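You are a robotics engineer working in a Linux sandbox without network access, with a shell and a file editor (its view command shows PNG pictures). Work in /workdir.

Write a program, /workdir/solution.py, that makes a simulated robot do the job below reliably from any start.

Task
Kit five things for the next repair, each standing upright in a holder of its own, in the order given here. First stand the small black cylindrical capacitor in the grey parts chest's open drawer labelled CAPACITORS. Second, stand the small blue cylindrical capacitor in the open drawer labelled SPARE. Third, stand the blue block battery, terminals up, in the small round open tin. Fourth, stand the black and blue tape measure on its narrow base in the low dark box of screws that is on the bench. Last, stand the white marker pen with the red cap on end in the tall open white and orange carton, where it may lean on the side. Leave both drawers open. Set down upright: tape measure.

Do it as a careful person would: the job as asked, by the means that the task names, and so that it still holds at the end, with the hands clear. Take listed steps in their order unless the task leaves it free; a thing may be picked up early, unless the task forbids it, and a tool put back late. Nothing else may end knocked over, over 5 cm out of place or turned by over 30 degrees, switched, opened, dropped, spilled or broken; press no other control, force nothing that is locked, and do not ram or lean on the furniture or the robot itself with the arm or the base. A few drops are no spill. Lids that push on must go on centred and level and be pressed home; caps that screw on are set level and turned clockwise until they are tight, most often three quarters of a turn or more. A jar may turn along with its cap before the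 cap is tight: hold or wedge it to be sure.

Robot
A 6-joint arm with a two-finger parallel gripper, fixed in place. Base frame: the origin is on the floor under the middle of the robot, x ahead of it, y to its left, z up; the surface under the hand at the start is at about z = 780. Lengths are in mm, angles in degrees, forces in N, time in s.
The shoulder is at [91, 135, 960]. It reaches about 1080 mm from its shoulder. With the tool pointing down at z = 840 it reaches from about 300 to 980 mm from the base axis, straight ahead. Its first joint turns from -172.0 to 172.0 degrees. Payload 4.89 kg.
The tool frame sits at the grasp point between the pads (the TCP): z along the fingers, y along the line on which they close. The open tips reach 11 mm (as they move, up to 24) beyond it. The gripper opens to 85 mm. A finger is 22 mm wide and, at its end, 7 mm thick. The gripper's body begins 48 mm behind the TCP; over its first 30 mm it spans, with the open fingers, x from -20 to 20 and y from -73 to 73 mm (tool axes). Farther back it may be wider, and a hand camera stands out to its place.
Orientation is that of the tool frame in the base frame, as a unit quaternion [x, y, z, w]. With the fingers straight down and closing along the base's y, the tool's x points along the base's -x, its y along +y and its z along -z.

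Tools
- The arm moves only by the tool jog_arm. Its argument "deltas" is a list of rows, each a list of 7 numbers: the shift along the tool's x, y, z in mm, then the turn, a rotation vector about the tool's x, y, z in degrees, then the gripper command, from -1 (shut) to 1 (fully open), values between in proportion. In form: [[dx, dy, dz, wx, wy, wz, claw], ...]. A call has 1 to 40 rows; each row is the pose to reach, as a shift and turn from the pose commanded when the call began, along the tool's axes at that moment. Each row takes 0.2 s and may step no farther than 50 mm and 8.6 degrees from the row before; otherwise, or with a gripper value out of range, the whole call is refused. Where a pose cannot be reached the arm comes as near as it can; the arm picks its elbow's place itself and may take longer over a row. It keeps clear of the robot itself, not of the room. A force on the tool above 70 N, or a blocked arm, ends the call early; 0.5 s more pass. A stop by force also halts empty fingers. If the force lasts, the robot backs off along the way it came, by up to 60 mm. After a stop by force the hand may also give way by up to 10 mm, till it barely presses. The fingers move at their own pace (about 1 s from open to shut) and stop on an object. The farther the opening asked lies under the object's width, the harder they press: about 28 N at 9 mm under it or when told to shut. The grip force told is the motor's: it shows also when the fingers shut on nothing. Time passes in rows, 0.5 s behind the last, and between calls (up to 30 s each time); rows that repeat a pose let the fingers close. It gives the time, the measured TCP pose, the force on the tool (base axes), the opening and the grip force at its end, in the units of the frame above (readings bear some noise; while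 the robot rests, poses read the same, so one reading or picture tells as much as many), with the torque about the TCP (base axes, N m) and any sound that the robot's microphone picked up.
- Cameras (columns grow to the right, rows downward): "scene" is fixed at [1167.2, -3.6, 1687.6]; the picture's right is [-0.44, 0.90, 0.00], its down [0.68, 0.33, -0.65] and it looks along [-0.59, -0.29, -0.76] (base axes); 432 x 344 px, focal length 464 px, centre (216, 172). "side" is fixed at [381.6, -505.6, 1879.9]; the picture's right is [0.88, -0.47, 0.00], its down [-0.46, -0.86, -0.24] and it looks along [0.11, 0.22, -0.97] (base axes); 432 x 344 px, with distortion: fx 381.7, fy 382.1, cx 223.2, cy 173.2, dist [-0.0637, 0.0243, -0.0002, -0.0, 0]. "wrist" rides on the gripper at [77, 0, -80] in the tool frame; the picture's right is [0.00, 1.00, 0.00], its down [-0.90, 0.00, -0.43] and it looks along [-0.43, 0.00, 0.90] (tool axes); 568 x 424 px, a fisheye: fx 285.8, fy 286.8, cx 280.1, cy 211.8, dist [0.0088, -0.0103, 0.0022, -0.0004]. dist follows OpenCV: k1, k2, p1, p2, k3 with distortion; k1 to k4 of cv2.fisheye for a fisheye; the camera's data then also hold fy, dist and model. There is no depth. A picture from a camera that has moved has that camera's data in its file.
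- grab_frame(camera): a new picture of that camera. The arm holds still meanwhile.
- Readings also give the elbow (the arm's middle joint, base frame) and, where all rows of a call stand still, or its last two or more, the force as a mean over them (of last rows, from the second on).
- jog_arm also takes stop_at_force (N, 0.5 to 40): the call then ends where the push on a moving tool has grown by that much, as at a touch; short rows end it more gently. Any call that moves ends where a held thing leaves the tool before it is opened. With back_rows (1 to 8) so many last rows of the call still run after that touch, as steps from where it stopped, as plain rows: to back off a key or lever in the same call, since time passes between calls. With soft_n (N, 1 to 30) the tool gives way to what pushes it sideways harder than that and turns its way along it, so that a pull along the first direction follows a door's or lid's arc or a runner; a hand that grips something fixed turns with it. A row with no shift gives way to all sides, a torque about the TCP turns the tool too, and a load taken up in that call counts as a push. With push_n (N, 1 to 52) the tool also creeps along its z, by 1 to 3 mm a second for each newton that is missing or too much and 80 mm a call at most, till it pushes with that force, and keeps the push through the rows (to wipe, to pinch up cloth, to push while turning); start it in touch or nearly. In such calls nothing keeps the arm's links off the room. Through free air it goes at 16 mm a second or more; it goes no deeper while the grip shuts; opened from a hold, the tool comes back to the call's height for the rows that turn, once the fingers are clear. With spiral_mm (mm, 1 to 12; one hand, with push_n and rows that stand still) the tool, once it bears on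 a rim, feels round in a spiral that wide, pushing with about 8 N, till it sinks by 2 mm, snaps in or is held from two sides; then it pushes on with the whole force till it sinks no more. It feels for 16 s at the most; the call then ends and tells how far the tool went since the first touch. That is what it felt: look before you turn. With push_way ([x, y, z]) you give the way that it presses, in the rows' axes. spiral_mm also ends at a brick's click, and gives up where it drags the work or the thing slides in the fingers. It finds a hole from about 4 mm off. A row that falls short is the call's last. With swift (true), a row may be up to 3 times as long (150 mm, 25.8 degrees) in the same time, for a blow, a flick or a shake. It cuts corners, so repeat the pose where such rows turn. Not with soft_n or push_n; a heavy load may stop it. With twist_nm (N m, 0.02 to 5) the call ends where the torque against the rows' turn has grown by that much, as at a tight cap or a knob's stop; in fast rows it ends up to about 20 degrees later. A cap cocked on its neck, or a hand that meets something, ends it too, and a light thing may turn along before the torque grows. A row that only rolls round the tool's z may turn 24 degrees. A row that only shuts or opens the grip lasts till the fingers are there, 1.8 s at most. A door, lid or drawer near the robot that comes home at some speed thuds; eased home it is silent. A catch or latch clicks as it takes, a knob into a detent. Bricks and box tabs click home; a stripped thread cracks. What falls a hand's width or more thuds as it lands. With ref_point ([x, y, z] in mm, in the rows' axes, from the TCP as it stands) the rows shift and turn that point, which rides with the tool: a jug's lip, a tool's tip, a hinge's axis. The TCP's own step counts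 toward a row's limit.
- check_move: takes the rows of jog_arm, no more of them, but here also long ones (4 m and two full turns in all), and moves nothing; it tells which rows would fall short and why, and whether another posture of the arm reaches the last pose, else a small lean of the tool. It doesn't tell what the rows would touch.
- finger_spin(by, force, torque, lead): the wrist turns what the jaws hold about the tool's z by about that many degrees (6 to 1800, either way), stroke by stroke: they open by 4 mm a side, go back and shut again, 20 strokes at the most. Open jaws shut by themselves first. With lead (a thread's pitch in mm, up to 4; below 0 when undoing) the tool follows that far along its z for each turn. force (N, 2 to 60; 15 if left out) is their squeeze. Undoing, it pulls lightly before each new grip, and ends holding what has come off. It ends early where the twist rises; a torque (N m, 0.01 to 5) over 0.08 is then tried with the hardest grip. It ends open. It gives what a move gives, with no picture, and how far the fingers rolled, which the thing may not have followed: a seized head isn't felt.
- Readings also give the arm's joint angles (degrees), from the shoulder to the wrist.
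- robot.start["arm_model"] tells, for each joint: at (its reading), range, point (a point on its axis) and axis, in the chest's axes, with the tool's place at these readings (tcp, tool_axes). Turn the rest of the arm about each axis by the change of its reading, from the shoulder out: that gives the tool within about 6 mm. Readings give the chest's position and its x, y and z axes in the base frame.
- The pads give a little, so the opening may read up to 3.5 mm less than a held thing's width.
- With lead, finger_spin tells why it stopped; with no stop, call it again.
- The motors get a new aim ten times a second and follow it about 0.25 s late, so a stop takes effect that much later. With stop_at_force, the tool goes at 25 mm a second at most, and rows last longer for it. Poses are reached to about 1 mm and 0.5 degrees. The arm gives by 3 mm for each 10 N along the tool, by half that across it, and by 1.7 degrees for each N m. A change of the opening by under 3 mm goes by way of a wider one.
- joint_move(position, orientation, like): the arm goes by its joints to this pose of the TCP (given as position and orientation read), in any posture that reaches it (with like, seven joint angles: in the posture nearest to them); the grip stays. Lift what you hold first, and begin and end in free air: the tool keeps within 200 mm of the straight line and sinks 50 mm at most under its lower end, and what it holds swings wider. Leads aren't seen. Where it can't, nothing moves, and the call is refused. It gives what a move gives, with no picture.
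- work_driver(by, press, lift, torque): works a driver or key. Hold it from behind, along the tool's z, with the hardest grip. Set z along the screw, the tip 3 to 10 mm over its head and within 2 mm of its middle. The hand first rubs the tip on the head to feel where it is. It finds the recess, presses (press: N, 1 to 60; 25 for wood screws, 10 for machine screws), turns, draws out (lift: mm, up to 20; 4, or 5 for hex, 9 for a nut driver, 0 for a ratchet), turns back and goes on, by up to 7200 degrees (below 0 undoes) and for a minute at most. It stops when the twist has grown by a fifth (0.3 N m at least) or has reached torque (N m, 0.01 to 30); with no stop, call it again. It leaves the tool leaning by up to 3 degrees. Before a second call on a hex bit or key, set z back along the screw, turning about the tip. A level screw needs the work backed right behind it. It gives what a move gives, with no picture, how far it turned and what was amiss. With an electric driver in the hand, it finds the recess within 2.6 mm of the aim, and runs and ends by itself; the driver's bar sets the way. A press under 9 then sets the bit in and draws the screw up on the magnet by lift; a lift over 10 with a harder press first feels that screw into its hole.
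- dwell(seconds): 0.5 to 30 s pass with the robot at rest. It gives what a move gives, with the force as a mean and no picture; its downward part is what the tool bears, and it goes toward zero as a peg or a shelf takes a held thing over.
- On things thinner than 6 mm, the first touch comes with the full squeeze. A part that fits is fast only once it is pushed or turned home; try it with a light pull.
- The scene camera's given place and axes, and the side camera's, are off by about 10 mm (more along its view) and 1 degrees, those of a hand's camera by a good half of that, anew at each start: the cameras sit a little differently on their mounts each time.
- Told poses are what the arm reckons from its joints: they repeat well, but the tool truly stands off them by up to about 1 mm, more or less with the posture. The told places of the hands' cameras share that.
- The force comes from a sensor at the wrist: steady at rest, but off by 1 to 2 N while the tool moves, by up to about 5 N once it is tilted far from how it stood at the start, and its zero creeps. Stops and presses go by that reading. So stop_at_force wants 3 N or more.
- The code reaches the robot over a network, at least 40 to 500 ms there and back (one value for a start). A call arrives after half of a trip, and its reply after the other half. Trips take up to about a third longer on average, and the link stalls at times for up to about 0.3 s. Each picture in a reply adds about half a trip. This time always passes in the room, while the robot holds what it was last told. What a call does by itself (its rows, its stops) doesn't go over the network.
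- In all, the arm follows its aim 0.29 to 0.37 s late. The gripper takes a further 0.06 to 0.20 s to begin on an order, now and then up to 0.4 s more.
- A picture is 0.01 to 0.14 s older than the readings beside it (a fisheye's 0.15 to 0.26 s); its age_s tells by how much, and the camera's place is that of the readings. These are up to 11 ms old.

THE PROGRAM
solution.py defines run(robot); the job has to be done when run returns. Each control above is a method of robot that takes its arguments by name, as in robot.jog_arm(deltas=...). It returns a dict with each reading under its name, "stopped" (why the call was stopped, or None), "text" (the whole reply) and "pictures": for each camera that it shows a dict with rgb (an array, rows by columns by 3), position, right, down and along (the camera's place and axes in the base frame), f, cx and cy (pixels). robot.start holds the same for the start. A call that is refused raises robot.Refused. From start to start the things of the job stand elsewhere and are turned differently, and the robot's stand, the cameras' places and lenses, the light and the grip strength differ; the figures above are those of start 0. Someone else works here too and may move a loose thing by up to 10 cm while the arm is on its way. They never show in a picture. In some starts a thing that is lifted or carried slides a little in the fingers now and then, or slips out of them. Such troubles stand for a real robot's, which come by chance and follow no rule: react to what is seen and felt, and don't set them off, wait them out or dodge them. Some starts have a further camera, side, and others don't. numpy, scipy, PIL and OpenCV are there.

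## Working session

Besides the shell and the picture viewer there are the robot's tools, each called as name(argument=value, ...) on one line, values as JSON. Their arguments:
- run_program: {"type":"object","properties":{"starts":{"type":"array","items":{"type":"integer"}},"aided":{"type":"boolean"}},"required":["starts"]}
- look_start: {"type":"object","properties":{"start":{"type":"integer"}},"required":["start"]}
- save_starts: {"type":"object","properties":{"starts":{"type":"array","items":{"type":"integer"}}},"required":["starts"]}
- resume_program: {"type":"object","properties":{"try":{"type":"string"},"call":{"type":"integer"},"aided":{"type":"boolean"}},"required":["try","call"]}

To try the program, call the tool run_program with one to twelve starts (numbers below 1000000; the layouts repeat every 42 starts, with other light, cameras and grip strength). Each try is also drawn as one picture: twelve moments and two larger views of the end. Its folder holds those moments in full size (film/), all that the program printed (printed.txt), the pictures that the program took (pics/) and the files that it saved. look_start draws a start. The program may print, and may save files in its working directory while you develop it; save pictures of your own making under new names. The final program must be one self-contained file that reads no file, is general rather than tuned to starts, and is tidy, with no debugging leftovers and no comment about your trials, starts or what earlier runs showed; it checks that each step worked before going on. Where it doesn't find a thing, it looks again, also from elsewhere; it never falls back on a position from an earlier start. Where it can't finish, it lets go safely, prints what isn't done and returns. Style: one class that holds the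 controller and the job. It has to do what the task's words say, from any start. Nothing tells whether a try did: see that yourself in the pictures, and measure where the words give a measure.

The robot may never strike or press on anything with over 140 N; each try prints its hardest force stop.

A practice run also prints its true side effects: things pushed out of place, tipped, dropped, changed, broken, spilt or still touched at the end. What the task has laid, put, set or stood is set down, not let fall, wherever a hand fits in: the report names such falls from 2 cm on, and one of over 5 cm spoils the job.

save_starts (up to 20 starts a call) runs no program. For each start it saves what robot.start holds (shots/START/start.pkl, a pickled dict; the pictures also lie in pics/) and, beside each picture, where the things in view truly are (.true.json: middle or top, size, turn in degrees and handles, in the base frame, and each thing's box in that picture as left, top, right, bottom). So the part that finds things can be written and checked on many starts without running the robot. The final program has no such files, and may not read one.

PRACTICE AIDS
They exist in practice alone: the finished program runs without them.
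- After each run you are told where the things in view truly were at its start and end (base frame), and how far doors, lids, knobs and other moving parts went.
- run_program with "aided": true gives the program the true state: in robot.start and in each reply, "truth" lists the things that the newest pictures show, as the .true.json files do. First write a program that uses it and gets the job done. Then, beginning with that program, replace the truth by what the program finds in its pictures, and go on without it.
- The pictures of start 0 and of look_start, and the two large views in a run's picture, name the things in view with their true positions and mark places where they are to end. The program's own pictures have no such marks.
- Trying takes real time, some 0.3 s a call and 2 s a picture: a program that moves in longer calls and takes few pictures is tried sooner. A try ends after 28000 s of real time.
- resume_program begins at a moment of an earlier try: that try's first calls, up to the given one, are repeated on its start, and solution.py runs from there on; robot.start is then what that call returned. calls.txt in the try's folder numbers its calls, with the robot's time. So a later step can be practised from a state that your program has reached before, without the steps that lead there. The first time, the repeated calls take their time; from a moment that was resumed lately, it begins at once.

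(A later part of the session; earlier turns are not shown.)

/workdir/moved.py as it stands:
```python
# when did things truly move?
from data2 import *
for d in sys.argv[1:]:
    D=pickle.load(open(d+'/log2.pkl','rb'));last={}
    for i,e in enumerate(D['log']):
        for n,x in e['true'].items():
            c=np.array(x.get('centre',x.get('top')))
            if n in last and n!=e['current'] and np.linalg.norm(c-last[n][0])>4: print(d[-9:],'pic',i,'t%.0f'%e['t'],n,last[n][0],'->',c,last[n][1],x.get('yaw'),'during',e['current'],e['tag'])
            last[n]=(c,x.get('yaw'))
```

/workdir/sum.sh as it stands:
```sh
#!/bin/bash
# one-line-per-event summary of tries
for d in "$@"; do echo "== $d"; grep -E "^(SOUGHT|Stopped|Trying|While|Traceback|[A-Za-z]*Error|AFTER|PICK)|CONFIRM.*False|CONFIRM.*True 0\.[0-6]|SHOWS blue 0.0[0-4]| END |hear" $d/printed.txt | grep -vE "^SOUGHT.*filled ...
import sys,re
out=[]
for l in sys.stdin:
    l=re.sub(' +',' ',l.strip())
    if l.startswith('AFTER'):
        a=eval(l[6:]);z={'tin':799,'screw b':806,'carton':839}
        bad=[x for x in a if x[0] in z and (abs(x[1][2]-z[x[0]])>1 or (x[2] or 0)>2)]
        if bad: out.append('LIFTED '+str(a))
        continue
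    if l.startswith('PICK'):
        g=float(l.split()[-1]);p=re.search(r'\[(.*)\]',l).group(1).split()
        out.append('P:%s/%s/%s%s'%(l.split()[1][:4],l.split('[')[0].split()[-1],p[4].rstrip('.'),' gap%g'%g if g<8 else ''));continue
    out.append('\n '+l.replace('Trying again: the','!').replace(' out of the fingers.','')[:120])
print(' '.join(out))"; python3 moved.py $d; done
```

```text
truly, at the start (base frame, mm): capacitor middle [265.0, -345.0, 798.0], turned 69.0 degrees; capacitors drawer top [729.0, -572.0, 900.0], turned -135.0 degrees; capacitor middle [388.0, -431.0, 798.0], turned -140.0 degrees; spare drawer top [594.0, -707.0, 900.0], turned -135.0 degrees; block battery middle [540.0, -88.0, 804.0], turned 129.0 degrees; small tin middle [302.0, -391.0, 799.0], turned -17.0 degrees; tape measure middle [682.0, 58.0, 813.0], turned -124.0 degrees; box of wood screws middle [482.0, -302.0, 806.0], turned 140.0 degrees; marker pen middle [711.0, -40.0, 789.0], turned 26.0 degrees; light bulb box middle [612.0, -157.0, 839.0], turned -22.0 degrees; wooden stand middle [1846.0, 626.0, 415.0], turned -76.0 degrees
truly, at the end (base frame, mm): capacitor middle [345.0, -292.0, 798.0], turned 54.0 degrees; capacitors drawer top [729.0, -572.0, 900.0], turned -135.0 degrees; capacitor middle [388.0, -431.0, 798.0], turned -140.0 degrees; spare drawer top [594.0, -707.0, 900.0], turned -135.0 degrees; block battery middle [540.0, -88.0, 804.0], turned 129.0 degrees; small tin middle [302.0, -391.0, 799.0], turned -17.0 degrees; tape measure middle [682.0, 58.0, 813.0], turned -124.0 degrees; box of wood screws middle [482.0, -302.0, 806.0], turned 140.0 degrees; marker pen middle [711.0, -40.0, 789.0], turned 26.0 degrees; light bulb box middle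 [612.0, -157.0, 839.0], turned -22.0 degrees; wooden stand middle [1846.0, 626.0, 415.0], turned -76.0 degrees; right bench drawer middle [535.0, -287.0, 666.0], slid to 0.0 (shut 0.0, open 300.0); paint brush middle [458.0, -592.0, 787.0], turned -47.0 degrees; mobile phone middle [612.0, -505.0, 784.0], turned 150.0 degrees
truly, parts that move: air heat knob turns from 0 (shut) to 270 (open) degrees: 0 at the start, 0 to 0 on the way, 0 at the end; air flow knob turns from 0 (shut) to 270 (open) degrees: 135 at the start, 135 to 135 on the way, 135 at the end; iron heat knob turns from 0 (shut) to 270 (open) degrees: 0 at the start, 0 to 0 on the way, 0 at the end; air switch turns from -12 (shut) to 12 (open) degrees: -12 at the start, -12 to -12 on the way, -12 at the end; alcohol spray bottle trigger turns from 0 (shut) to 20 (open) degrees: -0 at the start, -0 to -0 on the way, -0 at the end; right bench drawer slides from 0 (shut) to 300 (open) mm: 0 at the start, 0 to 0 on the way, 0 at the end; capacitors drawer slides from 0 (shut) to 105 (open) mm: 105 at the start, 105 to 105 on the way, 105 at the end; spare drawer slides from 0 (shut) to 105 (open) mm: 105 at the start, 105 to 105 on the way, 105 at the end



































































































































































































































































































































































































































































































































































































































































































































































































































































































































































































































































































































































































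






























































































































































































































































































































































































































































































































































































































































































































































































































































































































































































































































































































































































































































































































































































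.

start 22: the program ran to its end; ended at 126 s after 46 calls; force stops 0; side effects: none; picture: runs/018_start22/film.png
truly, at the start (base frame, mm): capacitor middle [438.0, -149.0, 798.0], turned -35.0 degrees; capacitors drawer top [729.0, -572.0, 900.0], turned -135.0 degrees; capacitor middle [401.0, -371.0, 798.0], turned -162.0 degrees; spare drawer top [594.0, -707.0, 900.0], turned -135.0 degrees; block battery middle [594.0, -358.0, 804.0], turned 125.0 degrees; small tin middle [482.0, -474.0, 799.0], turned 36.0 degrees; tape measure middle [687.0, -239.0, 813.0], turned 10.0 degrees; box of wood screws middle [472.0, -281.0, 806.0], turned -107.0 degrees; marker pen middle [747.0, 50.0, 789.0], turned -27.0 degrees; light bulb box middle [849.0, -56.0, 839.0], turned -7.0 degrees; wooden stand middle [1846.0, 626.0, 415.0], turned -76.0 degrees
truly, at the end (base frame, mm): capacitor middle [556.0, -150.0, 798.0], turned -50.0 degrees; capacitors drawer top [729.0, -572.0, 900.0], turned -135.0 degrees; capacitor middle [401.0, -371.0, 798.0], turned -162.0 degrees; spare drawer top [594.0, -707.0, 900.0], turned -135.0 degrees; block battery middle [594.0, -358.0, 804.0], turned 125.0 degrees; small tin middle [482.0, -474.0, 799.0], turned 36.0 degrees; tape measure middle [687.0, -239.0, 813.0], turned 10.0 degrees; box of wood screws middle [472.0, -281.0, 806.0], turned -107.0 degrees; marker pen middle [747.0, 50.0, 789.0], turned -27.0 degrees; light bulb box middle [849.0, -56.0, 839.0], turned -7.0 degrees; wooden stand middle [1846.0, 626.0, 415.0], turned -76.0 degrees; charging plug middle [652.0, -436.0, 784.0], turned 150.0 degrees; air gun hose middle [863.0, -235.0, 811.0]; iron cord middle [807.0, -327.0,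 788.0]; mobile phone middle [612.0, -505.0, 784.0], turned 150.0 degrees; tin lid middle [884.0, 36.0, 785.0], turned -135.0 degrees
truly, parts that move: air heat knob turns from 0 (shut) to 270 (open) degrees: 0 at the start, 0 to 0 on the way, 0 at the end; air flow knob turns from 0 (shut) to 270 (open) degrees: 135 at the start, 135 to 135 on the way, 135 at the end; iron heat knob turns from 0 (shut) to 270 (open) degrees: 0 at the start, 0 to 0 on the way, 0 at the end; air switch turns from -12 (shut) to 12 (open) degrees: -12 at the start, -12 to -12 on the way, -12 at the end; alcohol spray bottle trigger turns from 0 (shut) to 20 (open) degrees: -0 at the start, -0 to -0 on the way, -0 at the end; right bench drawer slides from 0 (shut) to 300 (open) mm: 0 at the start, 0 to 0 on the way, 0 at the end; capacitors drawer slides from 0 (shut) to 105 (open) mm: 105 at the start, 105 to 105 on the way, 105 at the end; spare drawer slides from 0 (shut) to 105 (open) mm: 105 at the start, 105 to 105 on the way, 105 at the end






































































































































































































































































































































































































































































































































































































































































































































































































































































































































































































































































































































































































































































































































































































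



























































































































































































































































































































































































































































































































































































































































































































































































































































































































































































































































































































































































.

start 23: the program ran to its end; ended at 443 s after 174 calls; force stops 0; side effects: none; picture: runs/018_start23/film.png
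truly, at the start (base frame, mm): capacitor middle [279.0, -397.0, 798.0], turned -137.0 degrees; capacitors drawer top [693.0, -608.0, 900.0], turned -135.0 degrees; capacitor middle [187.0, -392.0, 798.0], turned -139.0 degrees; spare drawer top [559.0, -743.0, 900.0], turned -135.0 degrees; block battery middle [470.0, -155.0, 804.0], turned -36.0 degrees; small tin middle [246.0, -346.0, 799.0], turned 95.0 degrees; tape measure middle [416.0, -376.0, 813.0], turned 152.0 degrees; box of wood screws middle [502.0, -426.0, 806.0], turned 54.0 degrees; marker pen middle [563.0, -71.0, 789.0], turned -37.0 degrees; light bulb box middle [741.0, -167.0, 839.0], turned 88.0 degrees; wooden stand middle [1811.0, 591.0, 415.0], turned -76.0 degrees
truly, at the end (base frame, mm): capacitor middle [687.0, -603.0, 919.0], turned -137.0 degrees; capacitors drawer top [693.0, -608.0, 900.0], turned -135.0 degrees; capacitor middle [552.0, -737.0, 919.0], turned -169.0 degrees; spare drawer top [559.0, -743.0, 900.0], turned -135.0 degrees; block battery middle [248.0, -346.0, 806.0], turned -35.0 degrees; small tin middle [247.0, -346.0, 799.0], turned 96.0 degrees; tape measure middle [503.0, -427.0, 816.0], turned -125.0 degrees; box of wood screws middle [503.0, -426.0, 806.0], turned 54.0 degrees; marker pen middle [743.0, -166.0, 850.0], turned -106.0 degrees; light bulb box middle [741.0, -167.0, 839.0], turned 88.0 degrees; wooden stand middle [1811.0, 591.0, 415.0], turned -76.0 degrees; air gun hose middle [828.0, -271.0, 811.0]; tin lid middle [849.0, 0.0, 785.0], turned -135.0 degrees; air heat knob middle [992.0, -233.0, 848.0], turned to 0.0 degrees (shut 0.0, open 270.0); air flow knob middle [971.0, -279.0, 848.0], turned to 135.0 degrees (shut 0.0, open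 270.0); iron heat knob middle [950.0, -324.0, 848.0], turned to 0.0 degrees (shut 0.0, open 270.0)
truly, parts that move: air heat knob turns from 0 (shut) to 270 (open) degrees: 0 at the start, 0 to 0 on the way, 0 at the end; alcohol spray bottle trigger turns from 0 (shut) to 20 (open) degrees: -0 at the start, -0 to -0 on the way, -0 at the end; right bench drawer slides from 0 (shut) to 300 (open) mm: 0 at the start, 0 to 0 on the way, 0 at the end; capacitors drawer slides from 0 (shut) to 105 (open) mm: 105 at the start, 105 to 105 on the way, 105 at the end; spare drawer slides from 0 (shut) to 105 (open) mm: 105 at the start, 105 to 105 on the way, 105 at the end; cells drawer slides from 0 (shut) to 105 (open) mm: 0 at the start, 0 to 0 on the way, 0 at the end; resistors drawer slides from 0 (shut) to 105 (open) mm: 0 at the start, 0 to 0 on the way, 0 at the end; fuses drawer slides from 0 (shut) to 105 (open) mm: 0 at the start, 0 to 0 on the way, 0 at the end


































































































































































































































































































































































































































































































































































































































































































































































































































































































































































































































































































































































































































































































































































































































































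































































































































































































































































































































































































































































































































































































































































































































































































































































































































































































































































































































.

start 24: the program ran to its end; ended at 135 s after 66 calls; force stops 0; side effects: none; picture: runs/018_start24/film.png
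truly, at the start (base frame, mm): capacitor middle [328.0, -257.0, 798.0], turned -108.0 degrees; capacitors drawer top [729.0, -572.0, 900.0], turned -135.0 degrees; capacitor middle [274.0, -295.0, 798.0], turned -86.0 degrees; spare drawer top [594.0, -707.0, 900.0], turned -135.0 degrees; block battery middle [458.0, -386.0, 804.0], turned 171.0 degrees; small tin middle [252.0, -348.0, 799.0], turned -41.0 degrees; tape measure middle [543.0, -107.0, 813.0], turned -86.0 degrees; box of wood screws middle [682.0, -153.0, 806.0], turned 141.0 degrees; marker pen middle [786.0, -20.0, 789.0], turned -158.0 degrees; light bulb box middle [630.0, -240.0, 839.0], turned 165.0 degrees; wooden stand middle [1846.0, 626.0, 415.0], turned -76.0 degrees
truly, at the end (base frame, mm): capacitor middle [328.0, -257.0, 798.0], turned -108.0 degrees; capacitors drawer top [729.0, -572.0, 900.0], turned -135.0 degrees; capacitor middle [274.0, -295.0, 798.0], turned -86.0 degrees; spare drawer top [594.0, -707.0, 900.0], turned -135.0 degrees; block battery middle [458.0, -386.0, 804.0], turned 171.0 degrees; small tin middle [252.0, -348.0, 799.0], turned -41.0 degrees; tape measure middle [543.0, -107.0, 813.0], turned -86.0 degrees; box of wood screws middle [682.0, -153.0, 806.0], turned 141.0 degrees; marker pen middle [786.0, -20.0, 789.0], turned -158.0 degrees; light bulb box middle [630.0, -240.0, 839.0], turned 165.0 degrees; wooden stand middle [1846.0, 626.0, 415.0], turned -76.0 degrees; air heat knob middle [1027.0, -198.0, 848.0], turned to 0.0 degrees (shut 0.0, open 270.0); air flow knob middle [1007.0, -243.0, 848.0], turned to 135.0 degrees (shut 0.0, open 270.0); air gun hose middle [863.0, -235.0, 811.0]; iron heat knob middle [986.0, -289.0, 848.0],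 turned to 0.0 degrees (shut 0.0, open 270.0); air switch middle [1023.0, -229.0, 809.0], turned to -12.0 degrees (shut -12.0, open 12.0)
truly, parts that move: air heat knob turns from 0 (shut) to 270 (open) degrees: 0 at the start, 0 to 0 on the way, 0 at the end; air flow knob turns from 0 (shut) to 270 (open) degrees: 135 at the start, 135 to 135 on the way, 135 at the end; iron heat knob turns from 0 (shut) to 270 (open) degrees: 0 at the start, 0 to 0 on the way, 0 at the end; air switch turns from -12 (shut) to 12 (open) degrees: -12 at the start, -12 to -12 on the way, -12 at the end; alcohol spray bottle trigger turns from 0 (shut) to 20 (open) degrees: -0 at the start, -0 to -0 on the way, -0 at the end; right bench drawer slides from 0 (shut) to 300 (open) mm: 0 at the start, 0 to 0 on the way, 0 at the end; capacitors drawer slides from 0 (shut) to 105 (open) mm: 105 at the start, 105 to 105 on the way, 105 at the end; spare drawer slides from 0 (shut) to 105 (open) mm: 105 at the start, 105 to 105 on the way, 105 at the end


































































































































































































































































































































































































































































































































































































































































































































































































































































































































































































































































































































































































































































































































































































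































































































































































































































































































































































































































































































































































































































































































































































































































































































































































































































































































































































































.

start 25: the program ran to its end; ended at 484 s after 202 calls; force stops 0; side effects: none; picture: runs/018_start25/film.png
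truly, at the start (base frame, mm): capacitor middle [361.0, -204.0, 798.0], turned 158.0 degrees; capacitors drawer top [693.0, -537.0, 900.0], turned -135.0 degrees; capacitor middle [424.0, -119.0, 798.0], turned -90.0 degrees; spare drawer top [559.0, -672.0, 900.0], turned -135.0 degrees; block battery middle [580.0, -7.0, 804.0], turned -94.0 degrees; small tin middle [374.0, -329.0, 799.0], turned 148.0 degrees; tape measure middle [500.0, -22.0, 813.0], turned 133.0 degrees; box of wood screws middle [467.0, -206.0, 806.0], turned 51.0 degrees; marker pen middle [659.0, 133.0, 789.0], turned -126.0 degrees; light bulb box middle [574.0, -257.0, 839.0], turned -68.0 degrees; wooden stand middle [1811.0, 661.0, 415.0], turned -76.0 degrees
truly, at the end (base frame, mm): capacitor middle [689.0, -531.0, 919.0], turned 159.0 degrees; capacitors drawer top [693.0, -537.0, 900.0], turned -135.0 degrees; capacitor middle [554.0, -667.0, 919.0], turned -89.0 degrees; spare drawer top [559.0, -672.0, 900.0], turned -135.0 degrees; block battery middle [374.0, -328.0, 804.0], turned -85.0 degrees; small tin middle [298.0, -309.0, 799.0], turned 147.0 degrees; tape measure middle [500.0, -22.0, 813.0], turned 133.0 degrees; box of wood screws middle [467.0, -206.0, 806.0], turned 51.0 degrees; marker pen middle [659.0, 133.0, 789.0], turned -126.0 degrees; light bulb box middle [574.0, -257.0, 839.0], turned -68.0 degrees; paint brush middle [402.0, -536.0, 787.0], turned -47.0 degrees; mobile phone middle [576.0, -470.0, 784.0], turned 150.0 degrees; spare drawer middle [569.0, -683.0, 913.0], slid to 105.0 (shut 0.0, open 105.0); capacitors drawer middle [704.0, -548.0, 913.0], slid to 105.0 (shut 0.0, open 105.0)
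truly, parts that move: air heat knob turns from 0 (shut) to 270 (open) degrees: 0 at the start, 0 to 0 on the way, 0 at the end; air flow knob turns from 0 (shut) to 270 (open) degrees: 135 at the start, 135 to 135 on the way, 135 at the end; iron heat knob turns from 0 (shut) to 270 (open) degrees: 0 at the start, 0 to 0 on the way, 0 at the end; air switch turns from -12 (shut) to 12 (open) degrees: -12 at the start, -12 to -12 on the way, -12 at the end; alcohol spray bottle trigger turns from 0 (shut) to 20 (open) degrees: -0 at the start, -0 to -0 on the way, -0 at the end; right bench drawer slides from 0 (shut) to 300 (open) mm: 0 at the start, 0 to 0 on the way, 0 at the end; capacitors drawer slides from 0 (shut) to 105 (open) mm: 105 at the start, 105 to 105 on the way, 105 at the end; spare drawer slides from 0 (shut) to 105 (open) mm: 105 at the start, 104.9 to 105 on the way, 105 at the end










































































































































































































































































































































































































































































































































































































































































































































































































































































































































































































































































































































































































































































































































































































































































































































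























































































































































































































































































































































































































































































































































































































































































































































































































































































































































































































































.

start 27: the program ran to its end; ended at 244 s after 100 calls; force stops 0; side effects: none; picture: runs/018_start27/film.png
truly, at the start (base frame, mm): capacitor middle [543.0, -226.0, 798.0], turned 46.0 degrees; capacitors drawer top [729.0, -572.0, 900.0], turned -135.0 degrees; capacitor middle [423.0, -144.0, 798.0], turned 159.0 degrees; spare drawer top [594.0, -707.0, 900.0], turned -135.0 degrees; block battery middle [534.0, -121.0, 804.0], turned -12.0 degrees; small tin middle [296.0, -399.0, 799.0], turned 9.0 degrees; tape measure middle [570.0, -55.0, 813.0], turned -180.0 degrees; box of wood screws middle [482.0, -306.0, 806.0], turned 104.0 degrees; marker pen middle [747.0, 105.0, 789.0], turned -84.0 degrees; light bulb box middle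 [701.0, -10.0, 839.0], turned 129.0 degrees
truly, at the end (base frame, mm): capacitor middle [649.0, -173.0, 798.0], turned 51.0 degrees; capacitors drawer top [729.0, -572.0, 900.0], turned -135.0 degrees; capacitor middle [423.0, -144.0, 798.0], turned 159.0 degrees; spare drawer top [594.0, -707.0, 900.0], turned -135.0 degrees; block battery middle [534.0, -121.0, 804.0], turned -12.0 degrees; small tin middle [296.0, -399.0, 799.0], turned 9.0 degrees; tape measure middle [570.0, -55.0, 813.0], turned -180.0 degrees; box of wood screws middle [482.0, -306.0, 806.0], turned 104.0 degrees; marker pen middle [747.0, 105.0, 789.0], turned -84.0 degrees; light bulb box middle [701.0, -10.0, 839.0], turned 129.0 degrees; wooden stand middle [1846.0, 626.0, 415.0], turned -76.0 degrees; air gun hose middle [863.0, -235.0, 811.0]; iron cord middle [807.0, -327.0, 788.0]; charging plug middle [652.0, -436.0, 784.0], turned 150.0 degrees; right bench drawer middle [535.0, -287.0, 666.0], slid to 0.0 (shut 0.0, open 300.0); tin lid middle [884.0, 36.0, 785.0], turned -135.0 degrees
truly, parts that move: air flow knob turns from 0 (shut) to 270 (open) degrees: 135 at the start, 135 to 135 on the way, 135 at the end; air switch turns from -12 (shut) to 12 (open) degrees: -12 at the start, -12 to -12 on the way, -12 at the end; iron heat knob turns from 0 (shut) to 270 (open) degrees: 0 at the start, 0 to 0 on the way, 0 at the end; air heat knob turns from 0 (shut) to 270 (open) degrees: 0 at the start, 0 to 0 on the way, 0 at the end; alcohol spray bottle trigger turns from 0 (shut) to 20 (open) degrees: -0 at the start, -0 to -0 on the way, -0 at the end; right bench drawer slides from 0 (shut) to 300 (open) mm: 0 at the start, 0 to 0 on the way, 0 at the end; capacitors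 drawer slides from 0 (shut) to 105 (open) mm: 105 at the start, 105 to 105 on the way, 105 at the end; spare drawer slides from 0 (shut) to 105 (open) mm: 105 at the start, 105 to 105 on the way, 105 at the end












































































































































































































































































































































































































































































































































































































































































































































































































































































































































































































































































































































































































































































































































































































































































































































































































































































































































































































































































































































































































































































































































































































































































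





















































































































































































































































































































.

start 28: the program ran to its end; ended at 125 s after 46 calls; force stops 0; side effects: none; picture: runs/018_start28/film.png
truly, at the start (base frame, mm): capacitor middle [301.0, -361.0, 798.0], turned -110.0 degrees; capacitors drawer top [729.0, -572.0, 900.0], turned -135.0 degrees; capacitor middle [346.0, -320.0, 798.0], turned 130.0 degrees; spare drawer top [594.0, -707.0, 900.0], turned -135.0 degrees; block battery middle [397.0, -378.0, 804.0], turned -41.0 degrees; small tin middle [508.0, -431.0, 799.0], turned 129.0 degrees; tape measure middle [575.0, -289.0, 813.0], turned 179.0 degrees; box of wood screws middle [487.0, -138.0, 806.0], turned -117.0 degrees; marker pen middle [792.0, -66.0, 789.0], turned 44.0 degrees; light bulb box middle [570.0, -58.0, 839.0], turned -123.0 degrees; wooden stand middle [1846.0, 626.0, 415.0], turned -76.0 degrees
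truly, at the end (base frame, mm): capacitor middle [330.0, -427.0, 798.0], turned -125.0 degrees; capacitors drawer top [729.0, -572.0, 900.0], turned -135.0 degrees; capacitor middle [346.0, -320.0, 798.0], turned 130.0 degrees; spare drawer top [594.0, -707.0, 900.0], turned -135.0 degrees; block battery middle [397.0, -378.0, 804.0], turned -41.0 degrees; small tin middle [508.0, -431.0, 799.0], turned 129.0 degrees; tape measure middle [575.0, -289.0, 813.0], turned 179.0 degrees; box of wood screws middle [487.0, -138.0, 806.0], turned -117.0 degrees; marker pen middle [792.0, -66.0, 789.0], turned 44.0 degrees; light bulb box middle [570.0, -58.0, 839.0], turned -123.0 degrees; wooden stand middle [1846.0, 626.0, 415.0], turned -76.0 degrees; paint brush middle [437.0, -571.0, 787.0], turned -47.0 degrees; mobile phone middle [612.0, -505.0, 784.0], turned 150.0 degrees; right bench drawer middle [535.0, -287.0, 666.0], slid to 0.0 (shut 0.0, open 300.0); spare drawer middle [605.0, -718.0, 913.0], slid to 105.0 (shut 0.0, open 105.0); capacitors drawer middle [739.0, -583.0, 913.0], slid to 105.0 (shut 0.0, open 105.0)
truly, parts that move: air heat knob turns from 0 (shut) to 270 (open) degrees: 0 at the start, 0 to 0 on the way, 0 at the end; air flow knob turns from 0 (shut) to 270 (open) degrees: 135 at the start, 135 to 135 on the way, 135 at the end; air switch turns from -12 (shut) to 12 (open) degrees: -12 at the start, -12 to -12 on the way, -12 at the end; alcohol spray bottle trigger turns from 0 (shut) to 20 (open) degrees: -0 at the start, -0 to -0 on the way, -0 at the end; iron heat knob turns from 0 (shut) to 270 (open) degrees: 0 at the start, 0 to 0 on the way, 0 at the end; right bench drawer slides from 0 (shut) to 300 (open) mm: 0 at the start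, 0 to 0 on the way, 0 at the end; capacitors drawer slides from 0 (shut) to 105 (open) mm: 105 at the start, 105 to 105 on the way, 105 at the end; spare drawer slides from 0 (shut) to 105 (open) mm: 105 at the start, 105 to 105 on the way, 105 at the end































































































































































































































































































































































































































































































































































































































































































































































































































































































































































































































































































































































































































































































































































































































































































































































































































































































































































































































































































































































































































































































































































































































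


































































































































































































































































































































































.

start 29: the program ran to its end; ended at 78 s after 33 calls; force stops 0; side effects: none; picture: runs/018_start29/film.png
truly, at the start (base frame, mm): capacitor middle [612.0, -188.0, 798.0], turned 108.0 degrees; capacitors drawer top [693.0, -608.0, 900.0], turned -135.0 degrees; capacitor middle [409.0, -423.0, 798.0], turned -168.0 degrees; spare drawer top [559.0, -743.0, 900.0], turned -135.0 degrees; block battery middle [403.0, -335.0, 804.0], turned 63.0 degrees; small tin middle [299.0, -494.0, 799.0], turned -163.0 degrees; tape measure middle [581.0, -221.0, 813.0], turned 131.0 degrees; box of wood screws middle [457.0, -484.0, 806.0], turned -134.0 degrees; marker pen middle [766.0, 126.0, 789.0], turned 167.0 degrees; light bulb box middle [704.0, -182.0, 839.0], turned -106.0 degrees; wooden stand middle [1811.0, 591.0, 415.0], turned -76.0 degrees
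truly, at the end (base frame, mm): capacitor middle [612.0, -188.0, 798.0], turned 108.0 degrees; capacitors drawer top [693.0, -608.0, 900.0], turned -135.0 degrees; capacitor middle [409.0, -423.0, 798.0], turned -168.0 degrees; spare drawer top [559.0, -743.0, 900.0], turned -135.0 degrees; block battery middle [403.0, -335.0, 804.0], turned 63.0 degrees; small tin middle [299.0, -494.0, 799.0], turned -163.0 degrees; tape measure middle [581.0, -221.0, 813.0], turned 131.0 degrees; box of wood screws middle [457.0, -484.0, 806.0], turned -134.0 degrees; marker pen middle [766.0, 126.0, 789.0], turned 167.0 degrees; light bulb box middle [704.0, -182.0, 839.0], turned -106.0 degrees; iron cord middle [772.0, -362.0, 788.0]; air gun hose middle [828.0, -271.0, 811.0]; charging plug middle [616.0, -472.0, 784.0], turned 150.0 degrees; mobile phone middle [576.0, -541.0, 784.0], turned 150.0 degrees; alcohol spray bottle trigger middle [884.0, -459.0, 960.0], turned to -0.0 degrees (shut 0.0, open 20.0); tin lid middle [849.0, 0.0, 785.0], turned -135.0 degrees
truly, parts that move: air heat knob turns from 0 (shut) to 270 (open) degrees: 0 at the start, 0 to 0 on the way, 0 at the end; alcohol spray bottle trigger turns from 0 (shut) to 20 (open) degrees: -0 at the start, -0 to -0 on the way, -0 at the end; iron heat knob turns from 0 (shut) to 270 (open) degrees: 0 at the start, 0 to 0 on the way, 0 at the end; air flow knob turns from 0 (shut) to 270 (open) degrees: 135 at the start, 135 to 135 on the way, 135 at the end; right bench drawer slides from 0 (shut) to 300 (open) mm: 0 at the start, 0 to 0 on the way, 0 at the end; capacitors drawer slides from 0 (shut) to 105 (open) mm: 105 at the start, 105 to 105 on the way, 105 at the end; spare drawer slides from 0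 (shut) to 105 (open) mm: 105 at the start, 105 to 105 on the way, 105 at the end; cells drawer slides from 0 (shut) to 105 (open) mm: 0 at the start, 0 to 0 on the way, 0 at the end









































































































































































































































































































































































































































































































































































































































































































































































































































































































































































































































































































































































































































































































































































































































































































































































































































































































































































































































































































































































































































































































































































































































































































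
























































































































































































































































































.
```

```bash
cd /workdir && ls && ./sum.sh runs/018_* 2>&1 | head -300
```

```text
__pycache__
brief.sh
build.sh
cal.pkl
cal0.py
cal3.pkl
crop.py
data.py
data2.py
e1.py
e2.py
e3.py
e4.py
e5.py
ed.py
geo.py
lay.py
mont.py
moved.py
ov.py
pics
runs
shots
show.sh
slides.py
solution.py
src
start0
sum.sh
t1.py
t10.py
t11.py
t12.py
t13.py
t14.py
t15.py
t16.py
t17.py
t18.py
t19.py
t2.py
t20.py
t21.pkl
t21.py
t3.py
t4.py
t5.py
t6.py
t7.py
t8.py
t9.py
tab.py
v
== runs/018_start18
P:blac/up/0 
 Stopped: there is no way to carry the black capacitor. Not done: black capacitor in CAPACITORS; blue capacitor in SPARE;
== runs/018_start21
P:blac/up/0 
 Stopped: there is no way to carry the black capacitor. Not done: black capacitor in CAPACITORS; blue capacitor in SPARE;
== runs/018_start22
P:blac/up/0 
 Stopped: there is no way to carry the black capacitor. Not done: black capacitor in CAPACITORS; blue capacitor in SPARE;
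== runs/018_start23
P:blac/up/0 P:blue/up/5 P:batt/up/0 P:tape/up/0 
 SHOWS blue 0.030 P:mark/side/0 
 ! fingers did not close on the marker. 
 SOUGHT marker side [ 536.5 -145.1 780. -43. ] 0.97 ERR [ 0.5 -0.1] 1.0 tilt 108 [536.0, -145.0, 790.0] P:mark/side/-45
== runs/018_start24

 Stopped: the arm did not get there. Not done: black capacitor in CAPACITORS; blue capacitor in SPARE; battery in tin; ta
== runs/018_start25
P:blac/up/0 P:blue/up/0 P:batt/up/0 
 t182.0 carry move [ 536.5 -157.6 986. -92.9 -0. -0.2] off [162.1 170.2 21.3] F [0.5, 0.6, 0.4] w 0.0 stopped in row 16:  
 ! battery slipped 
 SOUGHT battery up [559.9 -78.2 780. 86.5] 0.97 ERR [0.9 0.8] -0.5 tilt 0 [559.0, -79.0, 804.0] P:batt/up/0 gap5.3 
 t226.8 carry move [ 377.9 -327.6 964. -95.5 -0.2 -0.1] off [ 3.5 0.1 -0.4] F [-0.1, -0.5, 0.5] w 0.0 stopped in row 32:  
 ! battery slipped 
 SOUGHT battery up [ 454.5 -330.4 780. 84.2] 0.97 ERR [0.5 0.6] -0.8 tilt 0 [454.0, -331.0, 804.0] P:batt/up/0 
 ! battery slipped 
 END battery edge 1 1.45 
 END battery edge -1 0.46 
 SOUGHT battery edge [ 458.7 -359.3 780. 272.5] 0.99 ERR [0.7 2.7] 0.5 tilt 90 [458.0, -362.0, 793.0] P:batt/edge/-52 
 SOUGHT battery up [ 614.2 -131.4 780. 87.6] 0.99 ERR [0.2 0.6] -2.4 tilt 0 [614.0, -132.0, 804.0] P:batt/up/0 
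 CONFIRM tin False 0.00 by [0. 0. 0.] ERR [ 76.3 -18.9] 0.0 tilt 0 
 t407.4 expect creep [ 374.4 -328. 950.6 -85.2 -0.1 -0.1] off [ 0.2 -0.2 -6.8] F [0.5, 0.4, -0.4] w 0.0 stopped in row 8: 
 ! battery slipped 
 SOUGHT battery up [ 374.4 -327.8 780. 91.3] 0.99 NOT FOUND [374.0, -328.0, 804.0] 
 SHOWS blue 0.000 
 SHOWS blue 0.000 
 SHOWS blue 0.000 
 Stopped: the battery is nowhere to be seen. Not done: battery in tin; tape measure in screw box; marker in carton.
8_start25 pic 41 t341 tin [ 374. -329.  799.] -> [ 298. -309.  799.] 148.0 147.0 during battery put_down
== runs/018_start27
P:blac/up/0 
 SOUGHT blue capacitor up [ 422.6 -144.6 780. -45.5] 0.90 ERR [-0.4 -0.6] 0.0 tilt 0 [423.0, -144.0, 798.0] 
 ! blue capacitor seemed to have moved. 
 SOUGHT black capacitor up [ 542.9 -226.4 780. -45.5] 0.99 ERR [-0.1 -0.4] 0.0 tilt 0 [543.0, -226.0, 798.0] P:blac/up/0 
 SOUGHT battery up [ 532.9 -121.2 780. -14.6] 0.90 ERR [-1.1 -0.2] -2.6 tilt 0 [534.0, -121.0, 804.0] 
 ! battery seemed to have moved. 
 SOUGHT black capacitor up [ 543.1 -226.4 780. -45.5] 0.99 ERR [ 0.1 -0.4] 0.0 tilt 0 [543.0, -226.0, 798.0] P:blac/up/0 
 Stopped: there is no way to carry the black capacitor. Not done: black capacitor in CAPACITORS; blue capacitor in SPARE;
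== runs/018_start28
P:blac/up/0 
 Stopped: there is no way to carry the black capacitor. Not done: black capacitor in CAPACITORS; blue capacitor in SPARE;
== runs/018_start29

 Stopped: the hand has no room at the black capacitor. Not done: black capacitor in CAPACITORS; blue capacitor in SPARE; 
== runs/018_start7
P:blac/up/0 
 CONFIRM black capacitor False 0.89 by [0. 0. 0.] ERR [-0.7 -0.9] 0.0 tilt 0 
 ! black capacitor is not where it was. 
 SOUGHT black capacitor up [ 413.8 -148.8 780. -45.5] 0.95 ERR [-0.2 -0.8] 0.0 tilt 0 [414.0, -148.0, 798.0] P:blac/up/0 
 ! black capacitor slipped 
 SOUGHT black capacitor up [ 412.8 -135.2 780. -45.5] 0.99 ERR [-1.2 -0.2] 0.0 tilt 0 [414.0, -135.0, 798.0] P:blac/up/0 P:blue/up/0 
 ! blue capacitor slipped 
 SOUGHT blue capacitor up [ 409.7 -371.4 780. -45.5] 0.98 ERR [-0.3 -0.4] 0.0 tilt 0 [410.0, -371.0, 798.0] P:blue/up/0 P:batt/up/0 gap5.5 P:tape/up/0 P:mark/side/-45 
 CONFIRM marker False 0.00 by [0. 0. 0.] ERR [-52.1 9.3] 3.6 tilt 18 
 ! marker is not where it was. 
 SOUGHT marker side [822.7 210.1 780. 77.9] 0.90 ERR [-1.3 0.1] -0.1 tilt 18 [824.0, 210.0, 789.0] P:mark/side/-45
```

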